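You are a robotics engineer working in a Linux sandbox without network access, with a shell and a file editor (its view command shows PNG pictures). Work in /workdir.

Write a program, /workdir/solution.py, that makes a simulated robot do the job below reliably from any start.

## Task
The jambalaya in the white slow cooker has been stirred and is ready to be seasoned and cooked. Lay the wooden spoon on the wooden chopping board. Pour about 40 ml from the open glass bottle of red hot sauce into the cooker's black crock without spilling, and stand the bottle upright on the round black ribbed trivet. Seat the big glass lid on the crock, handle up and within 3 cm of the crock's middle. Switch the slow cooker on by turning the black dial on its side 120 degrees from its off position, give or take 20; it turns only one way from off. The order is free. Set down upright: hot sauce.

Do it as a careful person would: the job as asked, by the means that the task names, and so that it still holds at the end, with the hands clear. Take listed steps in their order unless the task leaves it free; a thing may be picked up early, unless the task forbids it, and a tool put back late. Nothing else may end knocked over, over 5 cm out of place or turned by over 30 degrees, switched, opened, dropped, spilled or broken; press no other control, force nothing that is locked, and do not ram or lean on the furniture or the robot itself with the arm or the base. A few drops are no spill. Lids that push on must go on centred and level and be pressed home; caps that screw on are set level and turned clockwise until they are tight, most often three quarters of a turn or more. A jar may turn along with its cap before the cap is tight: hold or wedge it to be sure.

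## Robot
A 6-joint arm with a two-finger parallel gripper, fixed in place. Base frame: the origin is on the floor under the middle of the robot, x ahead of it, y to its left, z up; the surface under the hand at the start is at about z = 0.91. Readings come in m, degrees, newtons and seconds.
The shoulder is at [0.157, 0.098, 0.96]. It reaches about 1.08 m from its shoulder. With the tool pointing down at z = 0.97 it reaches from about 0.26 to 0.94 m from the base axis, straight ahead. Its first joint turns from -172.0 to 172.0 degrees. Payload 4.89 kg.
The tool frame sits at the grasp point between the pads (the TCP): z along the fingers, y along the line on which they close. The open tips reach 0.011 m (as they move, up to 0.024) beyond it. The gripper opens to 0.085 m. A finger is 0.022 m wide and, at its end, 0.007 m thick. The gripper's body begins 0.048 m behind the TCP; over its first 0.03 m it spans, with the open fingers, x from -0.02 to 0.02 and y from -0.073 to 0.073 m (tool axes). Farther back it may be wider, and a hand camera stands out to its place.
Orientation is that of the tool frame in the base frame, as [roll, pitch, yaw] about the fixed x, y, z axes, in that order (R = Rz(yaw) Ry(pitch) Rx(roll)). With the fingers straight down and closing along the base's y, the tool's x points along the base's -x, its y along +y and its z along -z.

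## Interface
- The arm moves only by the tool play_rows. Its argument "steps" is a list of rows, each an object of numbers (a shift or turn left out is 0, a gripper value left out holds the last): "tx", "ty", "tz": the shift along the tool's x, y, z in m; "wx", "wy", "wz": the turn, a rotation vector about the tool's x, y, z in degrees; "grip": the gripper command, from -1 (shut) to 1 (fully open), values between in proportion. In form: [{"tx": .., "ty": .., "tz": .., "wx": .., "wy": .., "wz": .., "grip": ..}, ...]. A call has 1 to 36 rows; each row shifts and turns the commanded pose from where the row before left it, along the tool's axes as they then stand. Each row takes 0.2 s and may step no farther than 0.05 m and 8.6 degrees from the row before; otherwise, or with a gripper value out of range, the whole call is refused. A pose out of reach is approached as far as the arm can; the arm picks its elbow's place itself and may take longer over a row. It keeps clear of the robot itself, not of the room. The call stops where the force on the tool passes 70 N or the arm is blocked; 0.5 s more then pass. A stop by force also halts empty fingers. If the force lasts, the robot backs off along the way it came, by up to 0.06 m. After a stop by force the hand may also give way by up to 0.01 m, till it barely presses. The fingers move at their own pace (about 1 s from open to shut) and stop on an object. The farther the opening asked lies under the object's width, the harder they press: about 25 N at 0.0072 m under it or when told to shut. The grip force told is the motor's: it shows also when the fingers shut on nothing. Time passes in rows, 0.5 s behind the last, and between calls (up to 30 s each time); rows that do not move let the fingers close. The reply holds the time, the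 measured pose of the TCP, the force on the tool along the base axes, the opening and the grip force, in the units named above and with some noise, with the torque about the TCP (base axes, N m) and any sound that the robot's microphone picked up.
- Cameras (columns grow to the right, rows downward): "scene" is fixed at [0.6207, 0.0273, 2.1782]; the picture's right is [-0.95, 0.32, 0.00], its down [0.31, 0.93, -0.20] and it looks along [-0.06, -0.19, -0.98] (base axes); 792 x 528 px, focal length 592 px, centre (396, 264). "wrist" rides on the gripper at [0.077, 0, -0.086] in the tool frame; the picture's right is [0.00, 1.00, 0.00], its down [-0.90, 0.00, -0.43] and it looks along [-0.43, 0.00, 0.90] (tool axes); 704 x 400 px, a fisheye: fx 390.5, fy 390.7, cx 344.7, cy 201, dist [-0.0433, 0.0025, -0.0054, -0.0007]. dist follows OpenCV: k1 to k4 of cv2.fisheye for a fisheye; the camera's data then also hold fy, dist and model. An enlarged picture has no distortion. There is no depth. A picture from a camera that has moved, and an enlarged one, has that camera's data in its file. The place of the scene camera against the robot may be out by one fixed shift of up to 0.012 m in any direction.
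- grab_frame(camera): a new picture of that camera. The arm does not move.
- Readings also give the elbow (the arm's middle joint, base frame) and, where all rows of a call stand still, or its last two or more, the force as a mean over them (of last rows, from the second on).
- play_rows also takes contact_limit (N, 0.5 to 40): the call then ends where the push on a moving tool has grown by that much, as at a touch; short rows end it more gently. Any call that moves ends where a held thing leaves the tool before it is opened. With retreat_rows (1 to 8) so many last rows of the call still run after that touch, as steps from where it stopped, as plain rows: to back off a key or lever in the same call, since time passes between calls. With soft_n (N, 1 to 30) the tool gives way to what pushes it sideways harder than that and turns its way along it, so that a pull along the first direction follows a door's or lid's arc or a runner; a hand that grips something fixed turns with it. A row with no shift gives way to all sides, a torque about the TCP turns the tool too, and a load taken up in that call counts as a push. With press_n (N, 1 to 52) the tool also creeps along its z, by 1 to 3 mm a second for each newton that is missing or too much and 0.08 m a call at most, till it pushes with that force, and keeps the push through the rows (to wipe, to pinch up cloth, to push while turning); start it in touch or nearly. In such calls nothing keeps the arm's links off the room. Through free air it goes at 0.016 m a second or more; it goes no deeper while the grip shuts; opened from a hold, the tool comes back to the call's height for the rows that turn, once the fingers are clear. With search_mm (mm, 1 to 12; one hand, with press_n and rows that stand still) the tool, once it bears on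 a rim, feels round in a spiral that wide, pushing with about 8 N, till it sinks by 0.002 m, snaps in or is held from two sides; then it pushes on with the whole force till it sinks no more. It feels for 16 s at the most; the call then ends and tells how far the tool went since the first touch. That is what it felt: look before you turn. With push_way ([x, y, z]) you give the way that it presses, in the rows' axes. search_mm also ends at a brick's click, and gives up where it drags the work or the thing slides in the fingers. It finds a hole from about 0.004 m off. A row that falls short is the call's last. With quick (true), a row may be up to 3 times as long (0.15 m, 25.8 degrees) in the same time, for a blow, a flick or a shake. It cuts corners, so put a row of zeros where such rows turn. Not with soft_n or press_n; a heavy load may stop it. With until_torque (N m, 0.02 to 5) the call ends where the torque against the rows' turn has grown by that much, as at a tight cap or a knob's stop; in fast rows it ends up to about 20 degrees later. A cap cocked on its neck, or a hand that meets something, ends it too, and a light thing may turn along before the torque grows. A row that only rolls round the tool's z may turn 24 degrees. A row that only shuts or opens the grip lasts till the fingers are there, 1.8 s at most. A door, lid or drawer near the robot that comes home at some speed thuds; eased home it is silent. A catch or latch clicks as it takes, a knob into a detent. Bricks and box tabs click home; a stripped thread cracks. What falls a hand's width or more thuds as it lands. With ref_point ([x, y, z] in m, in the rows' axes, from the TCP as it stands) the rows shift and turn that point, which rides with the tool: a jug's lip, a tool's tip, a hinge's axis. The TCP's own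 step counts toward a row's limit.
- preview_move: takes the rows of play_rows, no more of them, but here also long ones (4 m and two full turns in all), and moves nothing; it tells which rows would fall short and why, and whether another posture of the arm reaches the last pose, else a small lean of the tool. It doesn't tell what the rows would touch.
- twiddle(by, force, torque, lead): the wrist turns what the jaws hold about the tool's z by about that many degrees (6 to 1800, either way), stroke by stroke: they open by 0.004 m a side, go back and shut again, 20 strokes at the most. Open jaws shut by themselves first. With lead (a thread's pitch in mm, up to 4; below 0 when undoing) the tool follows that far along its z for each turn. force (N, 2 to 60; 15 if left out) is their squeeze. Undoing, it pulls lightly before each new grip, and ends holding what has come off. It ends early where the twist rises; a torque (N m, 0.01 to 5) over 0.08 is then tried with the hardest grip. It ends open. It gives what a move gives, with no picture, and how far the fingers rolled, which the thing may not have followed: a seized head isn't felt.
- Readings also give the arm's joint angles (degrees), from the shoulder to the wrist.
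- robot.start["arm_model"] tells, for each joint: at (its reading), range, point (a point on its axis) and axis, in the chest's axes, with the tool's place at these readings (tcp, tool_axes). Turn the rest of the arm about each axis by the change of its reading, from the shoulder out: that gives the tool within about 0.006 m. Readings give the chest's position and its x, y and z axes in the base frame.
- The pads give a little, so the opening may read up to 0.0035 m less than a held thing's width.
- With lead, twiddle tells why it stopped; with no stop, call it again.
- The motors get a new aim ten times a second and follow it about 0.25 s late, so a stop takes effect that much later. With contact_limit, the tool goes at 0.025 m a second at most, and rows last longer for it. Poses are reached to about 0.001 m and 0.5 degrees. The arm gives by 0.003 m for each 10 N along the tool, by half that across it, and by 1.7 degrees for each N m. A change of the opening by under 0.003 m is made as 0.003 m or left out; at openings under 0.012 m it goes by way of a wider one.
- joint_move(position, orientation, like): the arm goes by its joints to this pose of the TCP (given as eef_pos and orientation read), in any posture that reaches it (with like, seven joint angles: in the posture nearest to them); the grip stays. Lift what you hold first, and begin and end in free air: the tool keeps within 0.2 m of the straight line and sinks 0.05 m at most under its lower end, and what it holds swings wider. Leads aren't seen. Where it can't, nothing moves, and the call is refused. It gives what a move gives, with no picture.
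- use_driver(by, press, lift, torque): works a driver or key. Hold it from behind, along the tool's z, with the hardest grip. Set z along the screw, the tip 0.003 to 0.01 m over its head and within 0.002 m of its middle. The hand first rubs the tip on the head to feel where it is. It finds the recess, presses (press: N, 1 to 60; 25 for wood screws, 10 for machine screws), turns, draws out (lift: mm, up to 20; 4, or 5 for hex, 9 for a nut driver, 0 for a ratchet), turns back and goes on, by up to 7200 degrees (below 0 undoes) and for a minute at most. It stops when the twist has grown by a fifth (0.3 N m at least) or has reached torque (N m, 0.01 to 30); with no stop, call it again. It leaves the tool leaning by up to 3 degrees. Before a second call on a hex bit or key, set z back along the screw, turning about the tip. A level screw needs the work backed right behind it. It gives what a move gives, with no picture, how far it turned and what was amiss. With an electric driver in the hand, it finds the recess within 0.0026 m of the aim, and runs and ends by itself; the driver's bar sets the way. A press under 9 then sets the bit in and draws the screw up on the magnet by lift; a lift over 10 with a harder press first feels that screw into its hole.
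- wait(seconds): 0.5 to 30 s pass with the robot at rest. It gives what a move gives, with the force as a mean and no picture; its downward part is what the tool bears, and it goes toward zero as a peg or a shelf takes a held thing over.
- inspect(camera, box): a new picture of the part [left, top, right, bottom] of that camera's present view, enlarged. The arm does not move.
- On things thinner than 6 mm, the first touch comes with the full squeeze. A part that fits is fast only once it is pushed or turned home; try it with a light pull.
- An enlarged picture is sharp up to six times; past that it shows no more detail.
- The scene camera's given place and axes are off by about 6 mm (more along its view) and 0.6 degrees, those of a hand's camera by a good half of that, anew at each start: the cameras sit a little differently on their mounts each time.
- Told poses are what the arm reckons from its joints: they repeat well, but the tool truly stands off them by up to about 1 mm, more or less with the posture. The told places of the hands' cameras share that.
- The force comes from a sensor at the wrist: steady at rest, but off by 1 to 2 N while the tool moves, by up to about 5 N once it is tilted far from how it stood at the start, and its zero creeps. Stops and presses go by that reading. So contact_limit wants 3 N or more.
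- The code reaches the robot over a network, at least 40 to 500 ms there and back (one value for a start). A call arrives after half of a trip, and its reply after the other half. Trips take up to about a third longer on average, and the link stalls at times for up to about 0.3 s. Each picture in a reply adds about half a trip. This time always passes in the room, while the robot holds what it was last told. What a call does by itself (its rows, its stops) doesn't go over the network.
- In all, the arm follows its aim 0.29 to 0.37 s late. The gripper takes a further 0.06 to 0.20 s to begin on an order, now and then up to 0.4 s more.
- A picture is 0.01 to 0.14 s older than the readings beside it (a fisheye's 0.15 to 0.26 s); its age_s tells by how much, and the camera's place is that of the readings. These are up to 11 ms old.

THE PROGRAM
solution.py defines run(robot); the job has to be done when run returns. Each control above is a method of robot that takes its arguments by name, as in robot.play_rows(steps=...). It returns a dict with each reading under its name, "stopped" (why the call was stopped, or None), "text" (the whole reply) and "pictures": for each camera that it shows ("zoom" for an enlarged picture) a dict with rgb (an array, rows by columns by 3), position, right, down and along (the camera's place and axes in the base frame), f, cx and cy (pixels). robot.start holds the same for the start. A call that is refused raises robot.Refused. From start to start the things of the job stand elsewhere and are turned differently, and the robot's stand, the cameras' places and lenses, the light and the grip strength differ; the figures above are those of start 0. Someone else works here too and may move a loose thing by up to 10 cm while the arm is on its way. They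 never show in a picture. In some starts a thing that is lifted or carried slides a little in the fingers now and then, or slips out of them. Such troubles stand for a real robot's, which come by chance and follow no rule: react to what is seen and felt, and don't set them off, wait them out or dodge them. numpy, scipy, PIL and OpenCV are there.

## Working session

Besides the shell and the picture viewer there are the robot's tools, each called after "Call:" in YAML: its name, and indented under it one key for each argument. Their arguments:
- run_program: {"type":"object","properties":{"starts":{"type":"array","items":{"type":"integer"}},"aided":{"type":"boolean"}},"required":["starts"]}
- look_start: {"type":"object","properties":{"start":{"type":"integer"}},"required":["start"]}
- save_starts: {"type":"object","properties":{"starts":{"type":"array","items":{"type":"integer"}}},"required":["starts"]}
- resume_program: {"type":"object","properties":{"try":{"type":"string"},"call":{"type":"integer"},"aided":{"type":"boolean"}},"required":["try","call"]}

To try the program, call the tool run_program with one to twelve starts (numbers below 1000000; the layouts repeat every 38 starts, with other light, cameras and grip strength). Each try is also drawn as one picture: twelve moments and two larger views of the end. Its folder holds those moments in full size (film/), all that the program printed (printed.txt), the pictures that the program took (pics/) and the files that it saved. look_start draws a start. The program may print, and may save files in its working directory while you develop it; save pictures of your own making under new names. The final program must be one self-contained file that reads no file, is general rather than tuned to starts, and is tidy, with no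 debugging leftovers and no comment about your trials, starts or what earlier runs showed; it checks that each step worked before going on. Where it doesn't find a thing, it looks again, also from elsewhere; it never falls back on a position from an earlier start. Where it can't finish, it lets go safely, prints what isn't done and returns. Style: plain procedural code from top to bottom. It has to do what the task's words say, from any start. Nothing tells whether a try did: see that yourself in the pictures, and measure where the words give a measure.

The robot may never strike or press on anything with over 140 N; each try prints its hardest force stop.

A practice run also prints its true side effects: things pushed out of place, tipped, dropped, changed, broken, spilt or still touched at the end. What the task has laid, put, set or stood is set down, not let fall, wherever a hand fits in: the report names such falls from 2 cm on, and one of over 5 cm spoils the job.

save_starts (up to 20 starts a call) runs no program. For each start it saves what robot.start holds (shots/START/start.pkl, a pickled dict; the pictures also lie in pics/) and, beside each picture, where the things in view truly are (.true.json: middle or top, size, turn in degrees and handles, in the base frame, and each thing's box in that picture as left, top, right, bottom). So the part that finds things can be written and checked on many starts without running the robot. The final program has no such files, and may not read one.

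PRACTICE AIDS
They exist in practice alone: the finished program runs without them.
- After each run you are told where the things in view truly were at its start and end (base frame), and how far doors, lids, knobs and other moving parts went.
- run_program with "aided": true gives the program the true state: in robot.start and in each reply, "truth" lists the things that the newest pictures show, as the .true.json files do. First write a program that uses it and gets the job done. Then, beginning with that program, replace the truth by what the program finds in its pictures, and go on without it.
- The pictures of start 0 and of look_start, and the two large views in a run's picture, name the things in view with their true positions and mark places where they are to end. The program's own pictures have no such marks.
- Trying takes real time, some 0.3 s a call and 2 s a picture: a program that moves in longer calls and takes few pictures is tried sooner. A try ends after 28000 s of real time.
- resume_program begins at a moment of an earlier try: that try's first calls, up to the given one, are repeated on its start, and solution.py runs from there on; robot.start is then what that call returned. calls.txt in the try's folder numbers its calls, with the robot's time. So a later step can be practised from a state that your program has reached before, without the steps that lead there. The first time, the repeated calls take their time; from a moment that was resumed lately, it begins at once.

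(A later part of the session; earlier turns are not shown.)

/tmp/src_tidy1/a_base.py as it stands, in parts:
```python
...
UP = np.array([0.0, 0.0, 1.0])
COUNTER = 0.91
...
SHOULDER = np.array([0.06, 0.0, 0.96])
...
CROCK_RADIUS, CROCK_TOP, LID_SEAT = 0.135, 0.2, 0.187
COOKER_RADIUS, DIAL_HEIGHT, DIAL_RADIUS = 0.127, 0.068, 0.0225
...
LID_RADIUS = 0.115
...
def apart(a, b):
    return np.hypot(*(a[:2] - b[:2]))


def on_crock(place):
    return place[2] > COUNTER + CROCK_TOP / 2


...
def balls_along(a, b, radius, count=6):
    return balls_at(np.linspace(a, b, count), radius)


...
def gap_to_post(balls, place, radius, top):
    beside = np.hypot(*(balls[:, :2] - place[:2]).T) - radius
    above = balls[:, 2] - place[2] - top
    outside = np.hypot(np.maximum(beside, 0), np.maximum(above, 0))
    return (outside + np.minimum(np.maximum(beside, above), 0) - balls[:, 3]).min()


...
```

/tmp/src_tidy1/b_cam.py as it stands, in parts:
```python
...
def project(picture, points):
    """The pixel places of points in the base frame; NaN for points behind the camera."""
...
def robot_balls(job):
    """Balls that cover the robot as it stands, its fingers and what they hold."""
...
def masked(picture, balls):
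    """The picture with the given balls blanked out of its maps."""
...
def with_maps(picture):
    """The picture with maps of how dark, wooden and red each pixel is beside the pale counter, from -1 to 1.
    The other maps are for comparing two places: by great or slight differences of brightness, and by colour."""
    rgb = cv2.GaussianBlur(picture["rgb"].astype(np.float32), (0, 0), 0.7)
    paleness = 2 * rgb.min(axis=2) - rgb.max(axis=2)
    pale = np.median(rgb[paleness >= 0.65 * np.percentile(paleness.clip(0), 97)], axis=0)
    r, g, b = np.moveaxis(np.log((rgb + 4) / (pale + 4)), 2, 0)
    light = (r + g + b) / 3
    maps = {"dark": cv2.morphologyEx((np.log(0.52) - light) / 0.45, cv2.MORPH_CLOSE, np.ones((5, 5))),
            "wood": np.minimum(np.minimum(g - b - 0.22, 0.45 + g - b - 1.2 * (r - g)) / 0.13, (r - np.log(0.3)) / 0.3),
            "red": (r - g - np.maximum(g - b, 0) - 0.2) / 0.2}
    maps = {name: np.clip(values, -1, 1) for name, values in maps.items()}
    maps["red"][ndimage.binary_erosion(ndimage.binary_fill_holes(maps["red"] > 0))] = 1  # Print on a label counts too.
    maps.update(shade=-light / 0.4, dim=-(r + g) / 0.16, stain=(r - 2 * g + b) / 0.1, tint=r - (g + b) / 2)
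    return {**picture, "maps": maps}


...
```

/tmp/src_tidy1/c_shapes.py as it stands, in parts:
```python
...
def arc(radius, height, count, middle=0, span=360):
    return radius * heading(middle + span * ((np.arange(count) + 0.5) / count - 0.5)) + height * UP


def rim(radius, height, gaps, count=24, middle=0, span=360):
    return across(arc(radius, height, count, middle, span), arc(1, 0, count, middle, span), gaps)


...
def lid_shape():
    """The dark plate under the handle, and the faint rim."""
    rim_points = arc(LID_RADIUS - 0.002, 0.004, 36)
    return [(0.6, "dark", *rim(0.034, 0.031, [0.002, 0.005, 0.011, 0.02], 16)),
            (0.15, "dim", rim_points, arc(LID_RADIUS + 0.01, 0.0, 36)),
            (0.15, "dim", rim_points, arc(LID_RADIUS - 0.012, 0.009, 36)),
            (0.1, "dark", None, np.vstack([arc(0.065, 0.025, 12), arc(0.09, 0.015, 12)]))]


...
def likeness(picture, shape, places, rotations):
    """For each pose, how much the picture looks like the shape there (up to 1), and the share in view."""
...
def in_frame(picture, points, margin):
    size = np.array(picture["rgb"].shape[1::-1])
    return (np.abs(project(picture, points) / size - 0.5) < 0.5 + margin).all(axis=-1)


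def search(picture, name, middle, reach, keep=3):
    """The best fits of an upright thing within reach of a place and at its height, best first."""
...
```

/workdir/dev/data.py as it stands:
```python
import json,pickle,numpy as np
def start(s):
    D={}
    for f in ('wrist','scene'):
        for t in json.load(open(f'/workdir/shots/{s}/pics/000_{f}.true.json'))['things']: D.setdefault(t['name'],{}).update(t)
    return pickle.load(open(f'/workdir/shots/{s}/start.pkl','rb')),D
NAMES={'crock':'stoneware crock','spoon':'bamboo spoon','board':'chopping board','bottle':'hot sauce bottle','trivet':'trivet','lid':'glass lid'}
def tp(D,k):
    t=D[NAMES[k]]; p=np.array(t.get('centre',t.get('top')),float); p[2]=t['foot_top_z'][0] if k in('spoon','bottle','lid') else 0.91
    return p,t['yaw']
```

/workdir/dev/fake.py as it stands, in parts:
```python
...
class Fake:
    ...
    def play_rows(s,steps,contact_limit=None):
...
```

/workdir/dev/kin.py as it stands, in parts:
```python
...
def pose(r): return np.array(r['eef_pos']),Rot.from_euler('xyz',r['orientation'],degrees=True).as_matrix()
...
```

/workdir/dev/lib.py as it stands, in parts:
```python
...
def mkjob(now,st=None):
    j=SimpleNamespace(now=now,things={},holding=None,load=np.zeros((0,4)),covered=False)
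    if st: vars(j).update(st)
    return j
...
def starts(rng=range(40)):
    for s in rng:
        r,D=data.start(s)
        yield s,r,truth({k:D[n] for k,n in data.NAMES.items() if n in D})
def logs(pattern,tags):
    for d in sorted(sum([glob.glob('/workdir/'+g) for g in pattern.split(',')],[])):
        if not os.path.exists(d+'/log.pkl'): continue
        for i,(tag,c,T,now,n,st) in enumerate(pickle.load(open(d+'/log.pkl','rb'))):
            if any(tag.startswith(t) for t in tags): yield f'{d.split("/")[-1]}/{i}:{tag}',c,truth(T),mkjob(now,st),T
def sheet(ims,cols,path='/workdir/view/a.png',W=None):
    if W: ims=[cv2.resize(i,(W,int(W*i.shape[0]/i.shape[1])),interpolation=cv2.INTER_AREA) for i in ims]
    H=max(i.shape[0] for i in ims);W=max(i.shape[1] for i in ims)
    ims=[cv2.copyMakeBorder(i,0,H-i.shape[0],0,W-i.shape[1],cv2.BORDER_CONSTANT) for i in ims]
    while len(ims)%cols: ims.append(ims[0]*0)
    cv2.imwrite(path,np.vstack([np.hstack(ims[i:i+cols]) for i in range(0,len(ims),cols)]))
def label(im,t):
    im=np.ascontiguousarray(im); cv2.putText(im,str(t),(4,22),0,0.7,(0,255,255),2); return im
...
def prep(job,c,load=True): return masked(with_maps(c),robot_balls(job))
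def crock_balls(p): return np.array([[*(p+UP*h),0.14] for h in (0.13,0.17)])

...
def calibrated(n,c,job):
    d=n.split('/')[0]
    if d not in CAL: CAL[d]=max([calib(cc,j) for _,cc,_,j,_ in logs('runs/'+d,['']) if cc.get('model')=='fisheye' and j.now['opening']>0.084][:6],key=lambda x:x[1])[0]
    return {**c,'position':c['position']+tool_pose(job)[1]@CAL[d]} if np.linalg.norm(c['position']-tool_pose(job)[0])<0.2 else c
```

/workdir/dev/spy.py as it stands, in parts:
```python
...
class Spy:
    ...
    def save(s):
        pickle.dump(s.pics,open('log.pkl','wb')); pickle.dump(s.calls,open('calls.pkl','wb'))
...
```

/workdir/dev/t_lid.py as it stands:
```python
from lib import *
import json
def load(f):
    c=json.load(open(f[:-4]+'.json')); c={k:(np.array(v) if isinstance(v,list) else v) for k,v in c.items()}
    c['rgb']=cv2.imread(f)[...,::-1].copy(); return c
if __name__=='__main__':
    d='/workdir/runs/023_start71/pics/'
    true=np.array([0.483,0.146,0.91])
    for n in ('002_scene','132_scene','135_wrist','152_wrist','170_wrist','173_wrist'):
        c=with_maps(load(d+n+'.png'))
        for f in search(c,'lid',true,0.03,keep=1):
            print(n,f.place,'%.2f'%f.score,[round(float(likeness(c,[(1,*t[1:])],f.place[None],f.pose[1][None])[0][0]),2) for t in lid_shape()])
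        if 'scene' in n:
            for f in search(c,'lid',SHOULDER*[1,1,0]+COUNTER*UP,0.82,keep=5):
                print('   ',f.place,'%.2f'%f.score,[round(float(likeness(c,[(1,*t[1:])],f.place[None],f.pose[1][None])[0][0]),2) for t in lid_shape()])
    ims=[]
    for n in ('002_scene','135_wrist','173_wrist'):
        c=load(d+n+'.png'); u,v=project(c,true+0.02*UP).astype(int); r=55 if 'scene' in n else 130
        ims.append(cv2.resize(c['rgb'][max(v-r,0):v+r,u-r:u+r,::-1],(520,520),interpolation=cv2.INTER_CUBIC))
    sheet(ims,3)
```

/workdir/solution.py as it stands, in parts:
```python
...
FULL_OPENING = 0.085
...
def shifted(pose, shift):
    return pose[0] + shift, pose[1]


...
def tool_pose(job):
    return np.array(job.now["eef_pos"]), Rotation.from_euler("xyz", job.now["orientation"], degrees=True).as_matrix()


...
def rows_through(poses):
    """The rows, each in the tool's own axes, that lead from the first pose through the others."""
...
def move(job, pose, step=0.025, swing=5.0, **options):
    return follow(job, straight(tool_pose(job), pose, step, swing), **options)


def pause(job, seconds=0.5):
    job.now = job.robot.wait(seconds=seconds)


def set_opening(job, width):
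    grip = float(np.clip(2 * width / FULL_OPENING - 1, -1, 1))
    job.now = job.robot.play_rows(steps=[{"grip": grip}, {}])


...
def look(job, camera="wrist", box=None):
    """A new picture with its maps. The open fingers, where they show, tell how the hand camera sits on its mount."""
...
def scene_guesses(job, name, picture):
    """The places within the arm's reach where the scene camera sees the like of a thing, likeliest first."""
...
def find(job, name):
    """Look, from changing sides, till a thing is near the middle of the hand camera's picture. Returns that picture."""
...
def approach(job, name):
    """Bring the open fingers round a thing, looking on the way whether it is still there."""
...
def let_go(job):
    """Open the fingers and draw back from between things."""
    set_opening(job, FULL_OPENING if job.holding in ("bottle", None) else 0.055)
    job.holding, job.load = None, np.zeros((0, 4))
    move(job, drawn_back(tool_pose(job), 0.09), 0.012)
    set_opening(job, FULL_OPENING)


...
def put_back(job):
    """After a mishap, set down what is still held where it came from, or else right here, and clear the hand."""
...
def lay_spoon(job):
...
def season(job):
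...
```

```bash
cd /workdir/dev && free -g | head -2; cat > t_lid2.py <<'EOF'
from lib import *
import lib,collections,zlib
base=lid_shape()
WS=[(0.6,0.15,0.15,0.1),(0.45,0.27,0.2,0.08),(0.4,0.3,0.25,0.05)]
def use(W): lib.lid_shape=lambda:[(w,*t[1:]) for w,t in zip(W,base)]
tr=collections.defaultdict(list);fa=collections.defaultdict(list);m=collections.defaultdict(list)
if sys.argv[1]=='wrist':
  for n,c,T,job,raw in logs('runs/01[5-9]*,runs/02[01]*',['find_','still_there_lid']):
    if c.get('model')!='fisheye' or job.holding or 'lid' not in T: continue
    true='_lid' in n and not on_crock(T['lid'][0]) and in_frame(c,T['lid'][0],-0.1)
    if not true and not ('find_' in n and zlib.crc32(n.encode())%2==0): continue
    c=calibrated(n,c,job); pic=prep(job,c)
    for W in WS:
        use(W)
        if true:
            f=search(pic,'lid',T['lid'][0]*[1,1,0]+COUNTER*UP+[0.01,0.01,0],0.16)[0]; tr[W].append((f.score,apart(f.place,T['lid'][0])*1e3,n))
        else:
            ax=c['along']; aim=c['position']+np.array(ax)*(0.91-c['position'][2])/ax[2]
            f=[x for x in search(pic,'lid',aim,0.16) if (apart(x.place,T['lid'][0])>0.09 or on_crock(T['lid'][0])) and gap_to_post(balls_along(pic['position'],x.place,0,30),T['crock'][0],COOKER_RADIUS,CROCK_TOP)>0]
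            if f: fa[W].append((round(float(f[0].score),2),n))
  for W in WS:
    a=np.array([t[:2] for t in tr[W]]); print(W,len(a),'true score pct',np.percentile(a[:,0],[0,5,25,50]).round(2),'err',np.percentile(a[:,1],[50,90,100]).round(1))
    print('   low',[(round(float(t[0]),2),round(float(t[1]),1),t[2]) for t in sorted(tr[W])[:4]])
    print('   false',len(fa[W]),sorted(fa[W])[::-1][:4])
else:
  for s,r,T in starts(range(38)):
    if 'lid' not in T: continue
    pic=masked(with_maps(r['pictures']['scene']),np.vstack([robot_balls(mkjob(r)),crock_balls(T['crock'][0])]))
    for W in WS:
        use(W)
        fs=search(pic,'lid',SHOULDER*[1,1,0]+COUNTER*UP,0.82,keep=5)
        t=[f.score for f in fs if apart(f.place,T['lid'][0])<0.05]; o=[f.score for f in fs if apart(f.place,T['lid'][0])>=0.05]
        m[W].append((max(t+[0]),max(o)))
  for W in WS:
    a=np.array(m[W]); print(W,'scene true',np.sort(a[:,0])[:6].round(2),'false',np.sort(a[:,1])[-4:].round(2),'margin',np.sort(a[:,0]-a[:,1])[:6].round(2),flush=True)
EOF
(python t_lid2.py scene > /tmp/sc.txt 2>&1 &) ; time python t_lid2.py wrist; sleep 20; cat /tmp/sc.txt
```

```text
               total        used        free      shared  buff/cache   available
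Mem:               3           0           3           0           0           3
(0.6, 0.15, 0.15, 0.1) 81 true score pct [0.42 0.44 0.56 0.61] err [ 5.   8.4 13.1]
   low [(0.42, 6.1, '020_start20/37:find_lid:wrist'), (0.42, 6.0, '021_start20/32:still_there_lid:wrist'), (0.43, 9.0, '021_start20/25:find_lid:wrist'), (0.44, 8.1, '021_start20/29:find_lid:wrist')]
   false 96 [(0.39, '019_start15/14:find_bottle:wrist'), (0.37, '020_start15/9:find_bottle:wrist'), (0.36, '016_start6/40:find_bottle:wrist'), (0.35, '016_start6/26:find_spoon:wrist')]
(0.45, 0.27, 0.2, 0.08) 81 true score pct [0.41 0.45 0.56 0.6 ] err [ 5.4  8.5 13.1]
   low [(0.41, 5.0, '021_start20/32:still_there_lid:wrist'), (0.42, 8.3, '020_start20/37:find_lid:wrist'), (0.43, 9.0, '021_start20/25:find_lid:wrist'), (0.45, 7.5, '021_start20/31:still_there_lid:wrist')]
   false 95 [(0.33, '019_start15/49:find_lid:wrist'), (0.33, '016_start6/40:find_bottle:wrist'), (0.3, '021_start20/23:find_bottle:wrist'), (0.3, '016_start7/44:find_bottle:wrist')]
(0.4, 0.3, 0.25, 0.05) 81 true score pct [0.38 0.44 0.54 0.59] err [ 5.6  8.5 13.2]
   low [(0.38, 5.8, '021_start20/32:still_there_lid:wrist'), (0.4, 8.3, '020_start20/37:find_lid:wrist'), (0.42, 9.0, '021_start20/25:find_lid:wrist'), (0.43, 1.5, '020_start20/40:still_there_lid:wrist')]
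   false 93 [(0.33, '019_start15/49:find_lid:wrist'), (0.31, '016_start6/40:find_bottle:wrist'), (0.29, '021_start20/23:find_bottle:wrist'), (0.29, '016_start7/44:find_bottle:wrist')]
(0.6, 0.15, 0.15, 0.1) scene true [0.36 0.45 0.49 0.5  0.53 0.54] false [0.4  0.41 0.42 0.42] margin [0.02 0.07 0.09 0.13 0.17 0.19]
(0.45, 0.27, 0.2, 0.08) scene true [0.41 0.45 0.54 0.54 0.56 0.56] false [0.42 0.42 0.43 0.43] margin [0.03 0.12 0.15 0.17 0.17 0.19]
(0.4, 0.3, 0.25, 0.05) scene true [0.44 0.44 0.54 0.55 0.55 0.55] false [0.44 0.45 0.45 0.46] margin [0.03 0.1  0.12 0.13 0.14 0.15]
real	1m54.713s
user	1m49.076s
sys	0m4.307s
```

```bash
cd /workdir/dev && cat > t_lid3.py <<'EOF'
from lib import *
ims=[]
for n,c,T,job,raw in logs('runs/021_start20*,runs/020_start20*,runs/020_start2[1-3]*',['find_lid','still_there_lid']):
    if c.get('model')!='fisheye' or job.holding or on_crock(T['lid'][0]) or not in_frame(c,T['lid'][0],-0.1): continue
    c=calibrated(n,c,job); pic=prep(job,c)
    f=search(pic,'lid',T['lid'][0]*[1,1,0]+COUNTER*UP+[0.01,0.01,0],0.16)[0]
    print(n,'%.2f'%f.score,[round(float(likeness(pic,[(1,*t[1:])],f.place[None],f.pose[1][None])[0][0]),2) for t in lid_shape()])
    if f.score<0.5:
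        im=c['rgb'][...,::-1].copy()
        for u,v in project(c,f.place+arc(LID_RADIUS-0.002,0.004,36)):
            if np.isfinite(u): cv2.circle(im,(int(u+.5),int(v+.5)),1,(0,0,255),-1)
        ims.append(label(im,n[:30]))
sheet(ims[:6],2)
EOF
python t_lid3.py
```

```text
020_start20/37:find_lid:wrist 0.42 [0.34, 0.48, 0.26, 1.0]
020_start20/38:still_there_lid:wrist 0.57 [0.58, 0.54, 0.28, 0.95]
020_start20/39:still_there_lid:wrist 0.52 [0.51, 0.64, 0.15, 0.94]
020_start20/40:still_there_lid:wrist 0.47 [0.48, 0.65, -0.04, 0.93]
020_start21/22:find_lid:wrist 0.67 [0.73, 0.77, 0.25, 0.85]
020_start21/23:still_there_lid:wrist 0.73 [0.8, 0.77, 0.31, 0.83]
020_start21/24:still_there_lid:wrist 0.75 [0.8, 0.78, 0.44, 0.82]
020_start21/25:still_there_lid:wrist 0.71 [0.72, 0.8, 0.52, 0.83]
020_start21/27:find_lid:wrist 0.70 [0.74, 0.78, 0.38, 0.83]
020_start21/28:still_there_lid:wrist 0.77 [0.8, 0.83, 0.56, 0.83]
020_start21/29:still_there_lid:wrist 0.75 [0.77, 0.8, 0.61, 0.83]
020_start21/30:still_there_lid:wrist 0.72 [0.75, 0.71, 0.51, 0.83]
020_start23/24:find_lid:wrist 0.63 [0.64, 0.77, 0.31, 0.82]
020_start23/25:still_there_lid:wrist 0.66 [0.7, 0.83, 0.15, 0.88]
020_start23/26:still_there_lid:wrist 0.66 [0.78, 0.6, 0.06, 0.82]
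020_start23/27:still_there_lid:wrist 0.62 [0.67, 0.7, 0.15, 0.82]
021_start20/25:find_lid:wrist 0.43 [0.34, 0.45, 0.37, 1.0]
021_start20/26:still_there_lid:wrist 0.57 [0.57, 0.58, 0.29, 0.95]
021_start20/27:still_there_lid:wrist 0.44 [0.3, 0.61, 0.53, 0.93]
021_start20/29:find_lid:wrist 0.44 [0.3, 0.5, 0.57, 1.0]
021_start20/30:still_there_lid:wrist 0.49 [0.49, 0.56, 0.09, 0.94]
021_start20/31:still_there_lid:wrist 0.46 [0.47, 0.51, 0.02, 0.93]
021_start20/32:still_there_lid:wrist 0.42 [0.37, 0.58, 0.18, 0.85]
```

View /workdir/view/a.png

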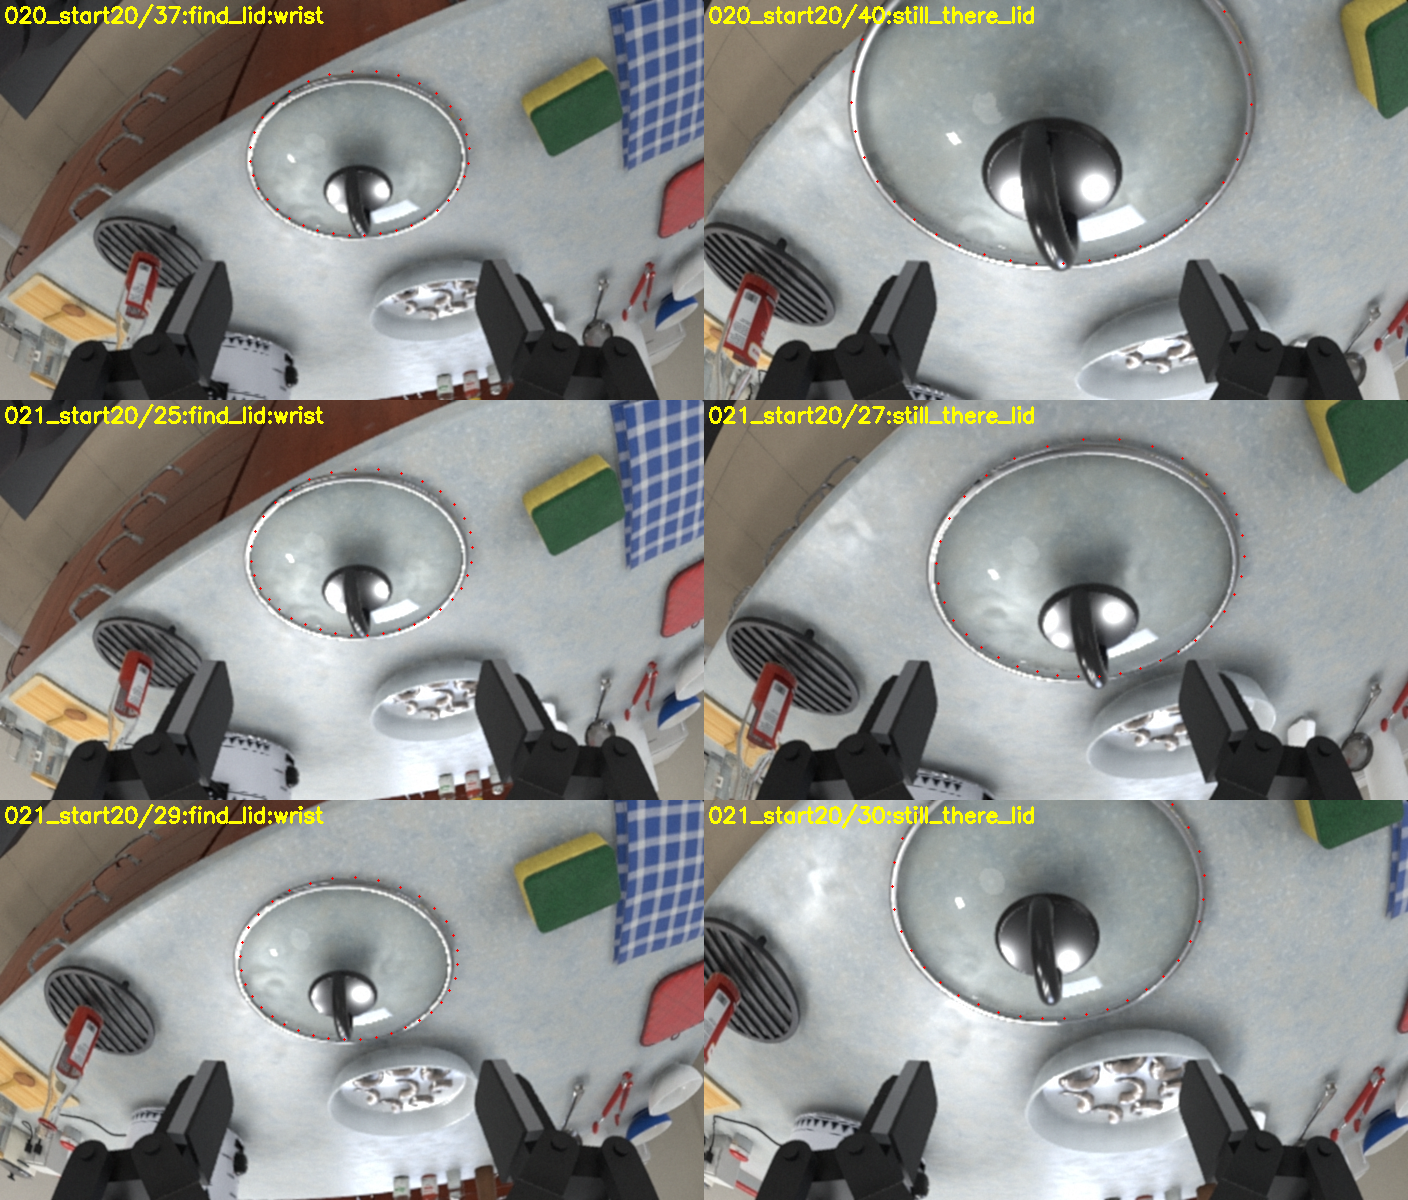

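```bash
cd /workdir/dev && python - <<'EOF'
s=open('t_lid2.py').read()
s=s.replace('''WS=[(0.6,0.15,0.15,0.1),(0.45,0.27,0.2,0.08),(0.4,0.3,0.25,0.05)]
def use(W): lib.lid_shape=lambda:[(w,*t[1:]) for w,t in zip(W,base)]''','''_wm=lib.with_maps
def with_maps(p):
    p=_wm(p); l=-0.4*p['maps']['shade']
    p['maps']['edge']=cv2.morphologyEx(l,cv2.MORPH_GRADIENT,np.ones((3,3)))/0.2
    p['maps']['edge5']=cv2.morphologyEx(l,cv2.MORPH_GRADIENT,np.ones((5,5)))/0.3
    return p
lib.with_maps=with_maps
rp=arc(LID_RADIUS-0.002,0.004,36); o=arc(LID_RADIUS+0.012,0,36); i=arc(LID_RADIUS-0.016,0.012,36)
WS=['old','e3','e5','e3mix']
SH={'old':base,
 'e3':[(0.5,*base[0][1:]),(0.2,'edge',rp,o),(0.2,'edge',rp,i),base[3]],
 'e5':[(0.5,*base[0][1:]),(0.2,'edge5',rp,o),(0.2,'edge5',rp,i),base[3]],
 'e3mix':[(0.45,*base[0][1:]),(0.15,'edge',rp,o),(0.15,'edge',rp,i),(0.2,'dim',arc(LID_RADIUS-0.016,0.012,36),o),(0.05,*base[3][1:])]}
def use(W): lib.lid_shape=lambda:SH[W]''')
open('t_lid4.py','w').write(s)
EOF
(python t_lid4.py scene > /tmp/sc.txt 2>&1 &) ; time python t_lid4.py wrist; sleep 30; cat /tmp/sc.txt
```

```text
old 81 true score pct [0.42 0.44 0.56 0.61] err [ 5.   8.4 13.1]
   low [(0.42, 6.1, '020_start20/37:find_lid:wrist'), (0.42, 6.0, '021_start20/32:still_there_lid:wrist'), (0.43, 9.0, '021_start20/25:find_lid:wrist'), (0.44, 8.1, '021_start20/29:find_lid:wrist')]
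   false 96 [(0.39, '019_start15/14:find_bottle:wrist'), (0.37, '020_start15/9:find_bottle:wrist'), (0.36, '016_start6/40:find_bottle:wrist'), (0.35, '016_start6/26:find_spoon:wrist')]
e3 81 true score pct [0.45 0.49 0.53 0.6 ] err [2.2 4.5 7.2]
   low [(0.45, 2.4, '020_start25/22:find_lid:wrist'), (0.48, 0.8, '021_start20/29:find_lid:wrist'), (0.48, 1.3, '021_start20/27:still_there_lid:wrist'), (0.49, 6.7, '016_start8/42:find_lid:wrist')]
   false 96 [(0.34, '020_start15/9:find_bottle:wrist'), (0.34, '019_start15/14:find_bottle:wrist'), (0.31, '019_start15/43:find_lid:wrist'), (0.31, '016_start4/28:find_bottle:wrist')]
e5 81 true score pct [0.44 0.48 0.52 0.6 ] err [2.1 4.  8. ]
   low [(0.44, 7.5, '020_start25/22:find_lid:wrist'), (0.47, 4.8, '016_start8/42:find_lid:wrist'), (0.47, 1.1, '021_start20/29:find_lid:wrist'), (0.48, 5.3, '016_start8/39:find_lid:wrist')]
   false 96 [(0.34, '019_start15/14:find_bottle:wrist'), (0.33, '020_start15/9:find_bottle:wrist'), (0.31, '019_start15/43:find_lid:wrist'), (0.31, '016_start4/28:find_bottle:wrist')]
e3mix 81 true score pct [0.47 0.52 0.59 0.65] err [2.1 4.3 6.5]
   low [(0.47, 1.5, '021_start20/29:find_lid:wrist'), (0.49, 0.8, '021_start20/32:still_there_lid:wrist'), (0.51, 0.5, '021_start20/27:still_there_lid:wrist'), (0.51, 2.1, '021_start20/25:find_lid:wrist')]
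   false 96 [(0.35, '016_start10/28:find_bottle:wrist'), (0.34, '016_start4/38:find_bottle:wrist'), (0.3, '016_start6/40:find_bottle:wrist'), (0.29, '021_start30/22:find_bottle:wrist')]
old scene true [0.36 0.45 0.49 0.5  0.53 0.54] false [0.4  0.41 0.42 0.42] margin [0.02 0.07 0.09 0.13 0.17 0.19]
e3 scene true [0.4  0.45 0.47 0.53 0.53 0.59] false [0.4  0.41 0.42 0.42] margin [0.01 0.09 0.14 0.2  0.22 0.25]
e5 scene true [0.38 0.39 0.42 0.48 0.52 0.54] false [0.37 0.37 0.37 0.38] margin [0.01 0.01 0.11 0.13 0.24 0.24]
e3mix scene true [0.44 0.45 0.46 0.54 0.57 0.58] false [0.32 0.33 0.33 0.33] margin [0.13 0.18 0.19 0.25 0.27 0.28]
real	2m16.319s
user	2m11.827s
sys	0m3.057s
```

```bash
cd /workdir && python - <<'EOF'
def sub(path, old, new):
    s = open(path).read()
    assert s.count(old) == 1, (path, old, s.count(old))
    open(path, 'w').write(s.replace(old, new))
sub('src/c_shapes.py','''    """The dark plate under the handle, and the faint rim."""
    rim_points = arc(LID_RADIUS - 0.002, 0.004, 36)
    return [(0.6, "dark", *rim(0.034, 0.031, [0.002, 0.005, 0.011, 0.02], 16)),
            (0.15, "dim", rim_points, arc(LID_RADIUS + 0.01, 0.0, 36)),
            (0.15, "dim", rim_points, arc(LID_RADIUS - 0.012, 0.009, 36)),
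            (0.1, "dark", None, np.vstack([arc(0.065, 0.025, 12), arc(0.09, 0.015, 12)]))]
''','''    """The dark plate under the handle, the slightly grey glass, and the steel rim, which may look bright or dark."""
    glass, steel, beside = (arc(LID_RADIUS + out, h, 36) for out, h in ((-0.016, 0.012), (-0.002, 0.004), (0.012, 0)))
    return [(0.45, "dark", *rim(0.034, 0.031, [0.002, 0.005, 0.011, 0.02], 16)), (0.2, "dim", glass, beside),
            (0.15, "edge", steel, beside), (0.15, "edge", steel, glass),
            (0.05, "dark", None, np.vstack([arc(0.065, 0.025, 12), arc(0.09, 0.015, 12)]))]
''')
sub('src/b_cam.py','''    The other maps are for comparing two places: by great or slight differences of brightness, and by colour."""''',
'''    The other maps are for comparing two places: by great or slight differences of brightness, by colour, by edges."""''')
sub('src/b_cam.py','''tint=r - (g + b) / 2)
''','''tint=r - (g + b) / 2,
                edge=cv2.morphologyEx(light, cv2.MORPH_GRADIENT, np.ones((3, 3))) / 0.2)
''')
EOF
awk 'length>120 {print FILENAME": "FNR": "length}' src/*.py; cd dev; python t_lid.py; grep -n handle t_*.py | head
```

```text
002_scene [0.474 0.157 0.91 ] 0.54 [0.33, 0.62, 0.79, 0.69, 0.95]
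    [0.474 0.157 0.91 ] 0.54 [0.33, 0.62, 0.79, 0.7, 0.95]
    [ 0.721 -0.159  0.91 ] 0.30 [0.39, 0.43, 0.06, 0.05, 0.55]
    [0.462 0.415 0.91 ] 0.30 [0.56, -0.09, -0.09, 0.01, 0.83]
    [ 0.844 -0.2    0.91 ] 0.28 [0.38, 0.34, 0.07, -0.02, 0.76]
    [ 0.684 -0.178  0.91 ] 0.26 [0.35, 0.31, 0.03, 0.01, 0.69]
132_scene [0.474 0.157 0.91 ] 0.61 [0.44, 0.71, 0.78, 0.72, 0.86]
    [0.474 0.157 0.91 ] 0.61 [0.44, 0.71, 0.78, 0.71, 0.86]
    [ 0.72  -0.159  0.91 ] 0.30 [0.38, 0.46, 0.06, 0.04, 0.49]
    [0.465 0.412 0.91 ] 0.28 [0.57, -0.13, -0.14, 0.01, 0.81]
    [ 0.423 -0.26   0.91 ] 0.28 [0.33, 0.47, 0.24, -0.04, 0.08]
    [ 0.844 -0.2    0.91 ] 0.28 [0.38, 0.31, 0.07, -0.01, 0.74]
135_wrist [0.481 0.142 0.91 ] 0.51 [0.27, 0.86, 0.64, 0.51, 0.83]
152_wrist [0.49  0.142 0.91 ] 0.57 [0.59, 0.87, 0.42, 0.2, 0.68]
170_wrist [0.493 0.148 0.91 ] 0.51 [0.61, 0.65, 0.23, 0.25, 0.62]
173_wrist [0.491 0.148 0.91 ] 0.58 [0.54, 0.94, 0.39, 0.32, 0.77]
t_handle.py:4:    print(n,wrap(handle_direction(c,f.place)-T['lid'][1],180))
t_lidview.py:9:    h=wrap(handle_direction(pic,f[0].place)-y,180)
t_lidview.py:10:    print(n,'%.2f %.2f err %.1f'%(f[0].score,f[1].score,apart(f[0].place,p)*1e3),np.round(terms,2),'handle',round(h),'view',round(wrap(angle_of(p-c['position'])-y,180)))
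```

```bash
cd /workdir/dev && cat t_lidview.py; python - <<'EOF'
import pickle,numpy as np
c=pickle.load(open('/workdir/runs/021_start29/calls.pkl','rb'))
for n,w,now,T in c:
    if 'season' in w and w.startswith('wait'): print(n,w[:50],now['time_s'],now['orientation'],now['ft_force'],now['moment'])
print(c[60][3]['bottle']); print(c[-1][3]['crock'])
EOF
```

```text
from lib import *
ims=[]
for n,c,T,job,raw in logs('runs/016*,runs/019*,runs/020*',['find_lid']):
    if 'lid' not in T or on_crock(T['lid'][0]) or c.get('model')!='fisheye': continue
    c=calibrated(n,c,job); pic=prep(job,c); p,y=T['lid']
    if not in_frame(pic,p,0): continue
    f=search(pic,'lid',p,0.16)
    terms=[likeness(pic,[(1,*t[1:])],f[0].place[None],f[0].pose[1][None])[0][0] for t in lid_shape()]
    h=wrap(handle_direction(pic,f[0].place)-y,180)
    print(n,'%.2f %.2f err %.1f'%(f[0].score,f[1].score,apart(f[0].place,p)*1e3),np.round(terms,2),'handle',round(h),'view',round(wrap(angle_of(p-c['position'])-y,180)))
    u,v=project(pic,p+0.04*UP).astype(int); im=cv2.copyMakeBorder(c['rgb'][...,::-1],100,100,100,100,0)[v+20:v+180,u:u+200]
    im=cv2.resize(im,None,fx=1.6,fy=1.6,interpolation=cv2.INTER_CUBIC)
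    ims.append(label(im,n.split('/')[0][4:]+' %.2f %d'%(f[0].score,h)))
sheet(ims,5)
33 wait find<take<season 76.3 [180.0, 22.6, -121.1] [-0.4, -2.4, -0.2] [0.34, -0.07, 0.04]
36 wait still_there<approach<take<season 80.4 [-179.9, 59.9, -140.2] [-0.3, -4.7, 0.4] [0.31, 0.0, 0.44]
40 wait still_there<approach<take<season 84.8 [179.9, 60.0, -140.8] [-0.3, -5.0, 0.0] [0.36, -0.02, 0.48]
43 wait still_there<approach<take<season 88.0 [179.9, 60.0, -140.8] [-0.1, -5.1, 0.0] [0.35, -0.01, 0.48]
50 wait find<pour<season 106.9 [-179.9, 30.3, -166.0] [-1.0, -1.6, -1.8] [0.2, -0.12, 0.11]
54 wait gauge<pour<season 119.4 [100.0, 25.6, 167.0] [0.0, -5.6, -2.6] [0.2, -0.05, 0.23]
55 wait sauce_left<gauge<pour<season 120.6 [100.1, 25.6, 167.0] [0.0, -5.7, -2.4] [0.18, -0.04, 0.24]
58 wait gauge<pour<season 125.1 [93.4, 15.8, 164.7] [0.3, -5.4, -1.8] [0.02, -0.01, 0.26]
59 wait sauce_left<gauge<pour<season 126.3 [93.4, 15.8, 164.7] [-0.3, -5.3, -1.8] [0.02, -0.01, 0.18]
62 wait pour<season 135.4 [86.6, 4.1, 163.3] [0.2, -5.3, -2.6] [0.1, -0.02, 0.24]
64 wait gauge<pour<season 139.4 [91.2, 11.8, 164.5] [0.1, -5.1, -2.4] [0.11, -0.01, 0.2]
65 wait sauce_left<gauge<pour<season 140.6 [91.2, 11.8, 164.5] [0.1, -5.7, -2.5] [0.14, -0.02, 0.22]
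68 wait pour<season 149.6 [86.0, 3.0, 163.1] [0.8, -5.4, -2.7] [0.11, -0.03, 0.32]
70 wait gauge<pour<season 153.3 [90.2, 9.9, 164.2] [0.2, -5.3, -1.8] [0.04, 0.01, 0.23]
71 wait sauce_left<gauge<pour<season 154.6 [90.2, 9.9, 164.2] [0.0, -5.4, -1.9] [0.05, 0.0, 0.22]
75 wait find<season 169.8 [180.0, 29.8, -158.5] [0.2, -2.9, -1.4] [0.37, 0.02, 0.22]
79 wait still_there<put<season 180.7 [-179.7, 60.5, -128.1] [-0.1, -4.9, 0.3] [0.3, 0.01, 0.35]
85 wait find<together<season 190.4 [179.9, 22.6, -108.5] [-0.7, -1.1, 0.3] [0.14, -0.08, -0.02]
{'name': 'hot sauce bottle', 'centre': [0.677, -0.123, 1.203], 'size': [0.046, 0.046, 0.183], 'yaw': -135.0, 'tilt': 75, 'foot_top_z': [1.155, 1.25]}
{'name': 'stoneware crock', 'centre': [0.751, -0.2, 1.043], 'size': [0.295, 0.272, 0.134], 'yaw': 160.0, 'tilt': 0, 'foot_top_z': [0.976, 1.11], 'handles': [[0.619, -0.153, 1.103], [0.883, -0.247, 1.103]]}
```

```bash
cd /workdir && (cd dev; python t_lidview.py | awk '{print $1,$2,$3,$5,$(NF-2),$NF}' | tail -40); cat > dev/weigh.py <<'EOF'


def mean_force(job, n=8):
    f = []
    for _ in range(n):
        pause(job, 2.5)
        f.append(job.now["ft_force"][2])
    return np.mean(f)


def weigh(job, label):
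    """Fingers are round the standing bottle, open."""
    pose, out = tool_pose(job), []
    out.append(mean_force(job))
    for _ in range(4):
        set_opening(job, 0)
        move(job, shifted(pose, 0.008 * UP), 0.002)
        pause(job, 1)
        out.append(mean_force(job))
        move(job, shifted(pose, 0.0003 * UP), 0.002)
        set_opening(job, FULL_OPENING)
        pause(job, 1)
        out.append(mean_force(job))
    out = np.array(out)
    w = (out[0:-1:2] + out[2::2]) / 2 - out[1::2]
    print(label, out.round(3), "weights", w.round(3), "grams %.1f" % (w.mean() / 9.81 * 1000))


def run(robot):
    job = SimpleNamespace(robot=robot, now=robot.start, things={}, side=0, mount=np.zeros(3), mount_score=0.5,
                          holding=None, grip=None, load=np.zeros((0, 4)), sauce=None, poured=0.0, dial_off=None)
    scene = look(job, "scene")
    for name in ("crock", "board", "trivet", "bottle", "lid"):
        for pose in scene_guesses(job, name, scene)[:1]:
            job.things[name] = pose

    def again(f):
        for _ in range(4):
            try:
                return f()
            except Failed as trouble:
                print(trouble)
                put_back(job)

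    def on_scale(label):
        find(job, "bottle")
        approach(job, "bottle")
        weigh(job, label)
        let_go(job)
    again(lambda: lay_spoon(job))
    again(lambda: on_scale("before"))
    again(lambda: season(job))
    again(lambda: on_scale("after"))
    print("gauge: at first %.1f poured %.1f" % (job.sauce, job.poured))
EOF
cat src/[a-y]_*.py dev/weigh.py > solution.py; python -c "import ast;ast.parse(open('solution.py').read())"
```

```text
016_start10/29:find_lid:wrist 0.59 0.23 1.5 17 -62
016_start4/39:find_lid:wrist 0.64 0.13 0.6 18 24
016_start6/41:find_lid:wrist 0.64 0.14 1.7 7 17
016_start7/80:find_lid:wrist 0.59 0.31 3.4 0 -87
016_start8/39:find_lid:wrist 0.55 0.31 5.4 4 -81
016_start8/41:find_lid:wrist 0.55 0.30 6.4 8 -77
016_start8/42:find_lid:wrist 0.58 0.30 4.7 8 -78
016_start9/37:find_lid:wrist 0.59 0.30 1.6 11 -73
019_start11/24:find_lid:wrist 0.63 0.20 2.6 16 -52
019_start12/21:find_lid:wrist 0.60 0.30 1.2 -3 87
019_start13/23:find_lid:wrist 0.61 0.21 0.6 3 -49
019_start14/28:find_lid:wrist 0.67 0.12 0.8 1 -4
019_start14/32:find_lid:wrist 0.65 0.13 0.9 -4 -3
019_start15/26:find_lid:wrist 0.61 0.21 2.1 15 -73
019_start16/22:find_lid:wrist 0.58 0.33 2.7 -6 85
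019_start16/26:find_lid:wrist 0.62 0.16 8.3 -1 78
019_start16/27:find_lid:wrist 0.53 0.24 3.1 13 -46
020_start15/23:find_lid:wrist 0.60 0.26 1.3 13 -72
020_start19/25:find_lid:wrist 0.67 0.15 2.8 -9 12
020_start20/37:find_lid:wrist 0.52 0.18 2.1 1 -12
020_start21/22:find_lid:wrist 0.65 0.14 3.7 5 5
020_start21/27:find_lid:wrist 0.66 0.12 3.7 5 3
020_start23/24:find_lid:wrist 0.64 0.14 3.1 11 19
020_start24/25:find_lid:wrist 0.60 0.20 4.9 -5 56
020_start25/22:find_lid:wrist 0.54 0.27 3.1 13 -70
020_start35/21:find_lid:wrist 0.59 0.32 1.7 1 -85
```

Call:
run_program:
  starts: [29,30,27]
  aided: true

```text
start 29: the program ran to its end; ended at 792 s after 318 calls; force stops 0; side effects: none; picture: runs/024_start29/film.png
truly, at the start (base frame, m): bamboo spoon middle [0.73, -0.2, 1.113], turned 165.0 degrees; chopping board top [0.45, -0.59, 0.92], turned -93.0 degrees; hot sauce bottle middle [0.326, -0.323, 1.001], turned -141.0 degrees; stoneware crock middle [0.75, -0.2, 1.043], turned 161.0 degrees; trivet top [0.423, -0.055, 0.928], turned -5.0 degrees; glass lid middle [0.394, 0.193, 0.949], turned 88.0 degrees; crock rim top [0.75, -0.2, 1.097], turned -90.0 degrees; heat dial middle [0.794, -0.074, 0.978], turned to 0.0 degrees (shut 0.0, open 180.0); trivet middle [0.423, -0.055, 0.919], turned -5.0 degrees
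truly, at the end (base frame, m): bamboo spoon middle [0.442, -0.592, 0.925], turned 90.0 degrees; chopping board top [0.45, -0.59, 0.92], turned -93.0 degrees; hot sauce bottle middle [0.427, -0.054, 1.019], turned -130.0 degrees; stoneware crock middle [0.75, -0.2, 1.043], turned 161.0 degrees; trivet top [0.423, -0.055, 0.928], turned -5.0 degrees; glass lid middle [0.394, 0.193, 0.949], turned 88.0 degrees; crock rim top [0.75, -0.2, 1.097], turned -90.0 degrees; heat dial middle [0.794, -0.074, 0.978], turned to 0.0 degrees (shut 0.0, open 180.0); trivet middle [0.423, -0.055, 0.919], turned -5.0 degrees; top island drawer unit drawer middle [0.541, -0.23, 0.778], slid to 0.0 (shut 0.0, open 0.475); slow cooker middle [0.75, -0.2, 0.998], turned 161.0 degrees
truly, parts that move: heat dial turns from 0 (shut) to 180 (open) degrees: 0 at the start, 0 to 0 on the way, 0 at the end; kitchen timer's dial turns from 0 (shut) to 355 (open) degrees: 0 at the start, 0 to 0 on the way, 0 at the end; top island drawer unit drawer slides from 0 (shut) to 475 (open) mm: 0 at the start, 0 to 0 on the way, 0 at the end; second island drawer unit drawer slides from 0 (shut) to 475 (open) mm: 0 at the start, 0 to 0 on the way, 0 at the end
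before [ 0.075 -2.475  0.675 -2.125  0.825 -2.575  0.438 -2.162  0.388] weights [2.85  2.875 3.206 2.575] grams 293.2
after [-0.05  -2.425  0.088 -2.362  0.188 -2.325  0.112 -1.725  0.4  ] weights [2.444 2.5   2.475 1.981] grams 239.6
gauge: at first 98.1 poured 40.8

start 30: the program ran to its end; ended at 768 s after 324 calls; force stops 0; side effects: none; picture: runs/024_start30/film.png
truly, at the start (base frame, m): bamboo spoon middle [0.73, -0.3, 1.113], turned 165.0 degrees; chopping board top [0.45, -0.69, 0.92], turned -93.0 degrees; hot sauce bottle middle [0.363, -0.445, 1.001], turned -27.0 degrees; stoneware crock middle [0.75, -0.3, 1.043], turned 161.0 degrees; trivet top [0.45, -0.26, 0.928], turned -90.0 degrees; glass lid middle [0.39, -0.022, 0.949], turned -1.0 degrees; crock rim top [0.75, -0.3, 1.097], turned -90.0 degrees; heat dial middle [0.793, -0.174, 0.978], turned to 0.0 degrees (shut 0.0, open 180.0)
truly, at the end (base frame, m): bamboo spoon middle [0.443, -0.692, 0.925], turned 90.0 degrees; chopping board top [0.45, -0.69, 0.92], turned -93.0 degrees; hot sauce bottle middle [0.457, -0.254, 1.019], turned -19.0 degrees; stoneware crock middle [0.75, -0.3, 1.043], turned 161.0 degrees; trivet top [0.45, -0.26, 0.928], turned -90.0 degrees; glass lid middle [0.39, -0.022, 0.949], turned -1.0 degrees; crock rim top [0.75, -0.3, 1.097], turned -90.0 degrees; heat dial middle [0.793, -0.174, 0.978], turned to 0.0 degrees (shut 0.0, open 180.0); trivet middle [0.45, -0.26, 0.919], turned -90.0 degrees; slow cooker middle [0.75, -0.3, 0.998], turned 161.0 degrees; bamboo chopping board middle [0.45, -0.69, 0.915], turned -90.0 degrees
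truly, parts that move: heat dial turns from 0 (shut) to 180 (open) degrees: 0 at the start, 0 to 0 on the way, 0 at the end; kitchen timer's dial turns from 0 (shut) to 355 (open) degrees: 0 at the start, 0 to 0 on the way, 0 at the end; top island drawer unit drawer slides from 0 (shut) to 475 (open) mm: 0 at the start, 0 to 0 on the way, 0 at the end; second island drawer unit drawer slides from 0 (shut) to 475 (open) mm: 0 at the start, 0 to 0 on the way, 0 at the end
before [ -8.175 -10.625  -8.312 -10.062  -7.675 -10.675  -8.2   -10.388  -8.4  ] weights [2.381 2.069 2.737 2.087] grams 236.4
after [ -8.188 -10.462  -8.688 -10.35   -8.162 -10.012  -8.35  -10.475  -8.6  ] weights [2.025 1.925 1.756 2.   ] grams 196.4
gauge: at first 97.1 poured 36.6

start 27: the program ran to its end; ended at 775 s after 319 calls; force stops 0; side effects: none; picture: runs/024_start27/film.png
truly, at the start (base frame, m): bamboo spoon middle [0.73, -0.3, 1.113], turned 165.0 degrees; chopping board top [0.45, -0.69, 0.92], turned -93.0 degrees; hot sauce bottle middle [0.426, -0.433, 1.001], turned -128.0 degrees; stoneware crock middle [0.75, -0.3, 1.043], turned 161.0 degrees; trivet top [0.407, -0.263, 0.928], turned -78.0 degrees; glass lid middle [0.416, 0.22, 0.949], turned 91.0 degrees; crock rim top [0.75, -0.3, 1.097], turned -90.0 degrees; heat dial middle [0.793, -0.174, 0.978], turned to 0.0 degrees (shut 0.0, open 180.0); trivet middle [0.407, -0.263, 0.919], turned -78.0 degrees
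truly, at the end (base frame, m): bamboo spoon middle [0.442, -0.695, 0.925], turned 90.0 degrees; chopping board top [0.45, -0.69, 0.92], turned -93.0 degrees; hot sauce bottle middle [0.411, -0.253, 1.019], turned -111.0 degrees; stoneware crock middle [0.75, -0.3, 1.043], turned 161.0 degrees; trivet top [0.407, -0.263, 0.928], turned -78.0 degrees; glass lid middle [0.416, 0.22, 0.949], turned 91.0 degrees; crock rim top [0.75, -0.3, 1.097], turned -90.0 degrees; heat dial middle [0.793, -0.174, 0.978], turned to 0.0 degrees (shut 0.0, open 180.0); trivet middle [0.407, -0.263, 0.919], turned -78.0 degrees; top island drawer unit drawer middle [0.541, -0.33, 0.778], slid to 0.0 (shut 0.0, open 0.475); slow cooker middle [0.75, -0.3, 0.998], turned 161.0 degrees; bamboo chopping board middle [0.45, -0.69, 0.915], turned -90.0 degrees
truly, parts that move: heat dial turns from 0 (shut) to 180 (open) degrees: 0 at the start, 0 to 0 on the way, 0 at the end; kitchen timer's dial turns from 0 (shut) to 355 (open) degrees: 0 at the start, 0 to 0 on the way, 0 at the end; top island drawer unit drawer slides from 0 (shut) to 475 (open) mm: 0 at the start, 0 to 0 on the way, 0 at the end; second island drawer unit drawer slides from 0 (shut) to 475 (open) mm: 0 at the start, 0 to 0 on the way, 0 at the end
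before [ 2.15   0.45   2.262 -0.35   2.312  0.488  3.525  0.188  3.   ] weights [1.756 2.638 2.431 3.075] grams 252.3
after [2.425 0.762 2.488 0.375 2.425 0.625 3.175 1.013 2.45 ] weights [1.694 2.081 2.175 1.8  ] grams 197.5
gauge: at first 105.9 poured 37.1
```

```bash
cd /workdir && python - <<'EOF'
s=open('dev/weigh.py').read()
a=s.index('def mean_force'); b=s.index('def run(')
s=s[:a]+'''def weigh(job, label):
    pose, out = tool_pose(job), []
    def go(target, before, after):
        rows = rows_through([tool_pose(job), target])
        job.now = job.robot.play_rows(steps=before + rows + after + [{}] * 5)
        out.append(job.now["ft_force"][2])
    go(pose, [{"grip": 0.35}], [])
    for _ in range(160):
        go(shifted(pose, 0.005 * UP), [{"grip": -1}, {}, {}], [])
        go(shifted(pose, 0.0 * UP), [], [{}, {}, {"grip": 0.35}])
    out = np.array(out)
    np.save(label + ".npy", out)
    w = (out[0:-1:2] + out[2::2]) / 2 - out[1::2]
    print(label, "grams %.1f median %.1f sd %.1f" % tuple(np.array([w.mean(), np.median(w), w.std()]) / 9.81 * 1000))
    set_opening(job, FULL_OPENING)


'''+s[b:]
s=s.replace('''    again(lambda: on_scale("before"))''','''    job.poured = 99
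    again(lambda: season(job))
    job.poured = 0
    again(lambda: on_scale("before"))''')
open('dev/weigh.py','w').write(s)
EOF
cat src/[a-y]_*.py dev/weigh.py > solution.py; python -c "import ast;ast.parse(open('solution.py').read())"
```

```text
(no output)
```

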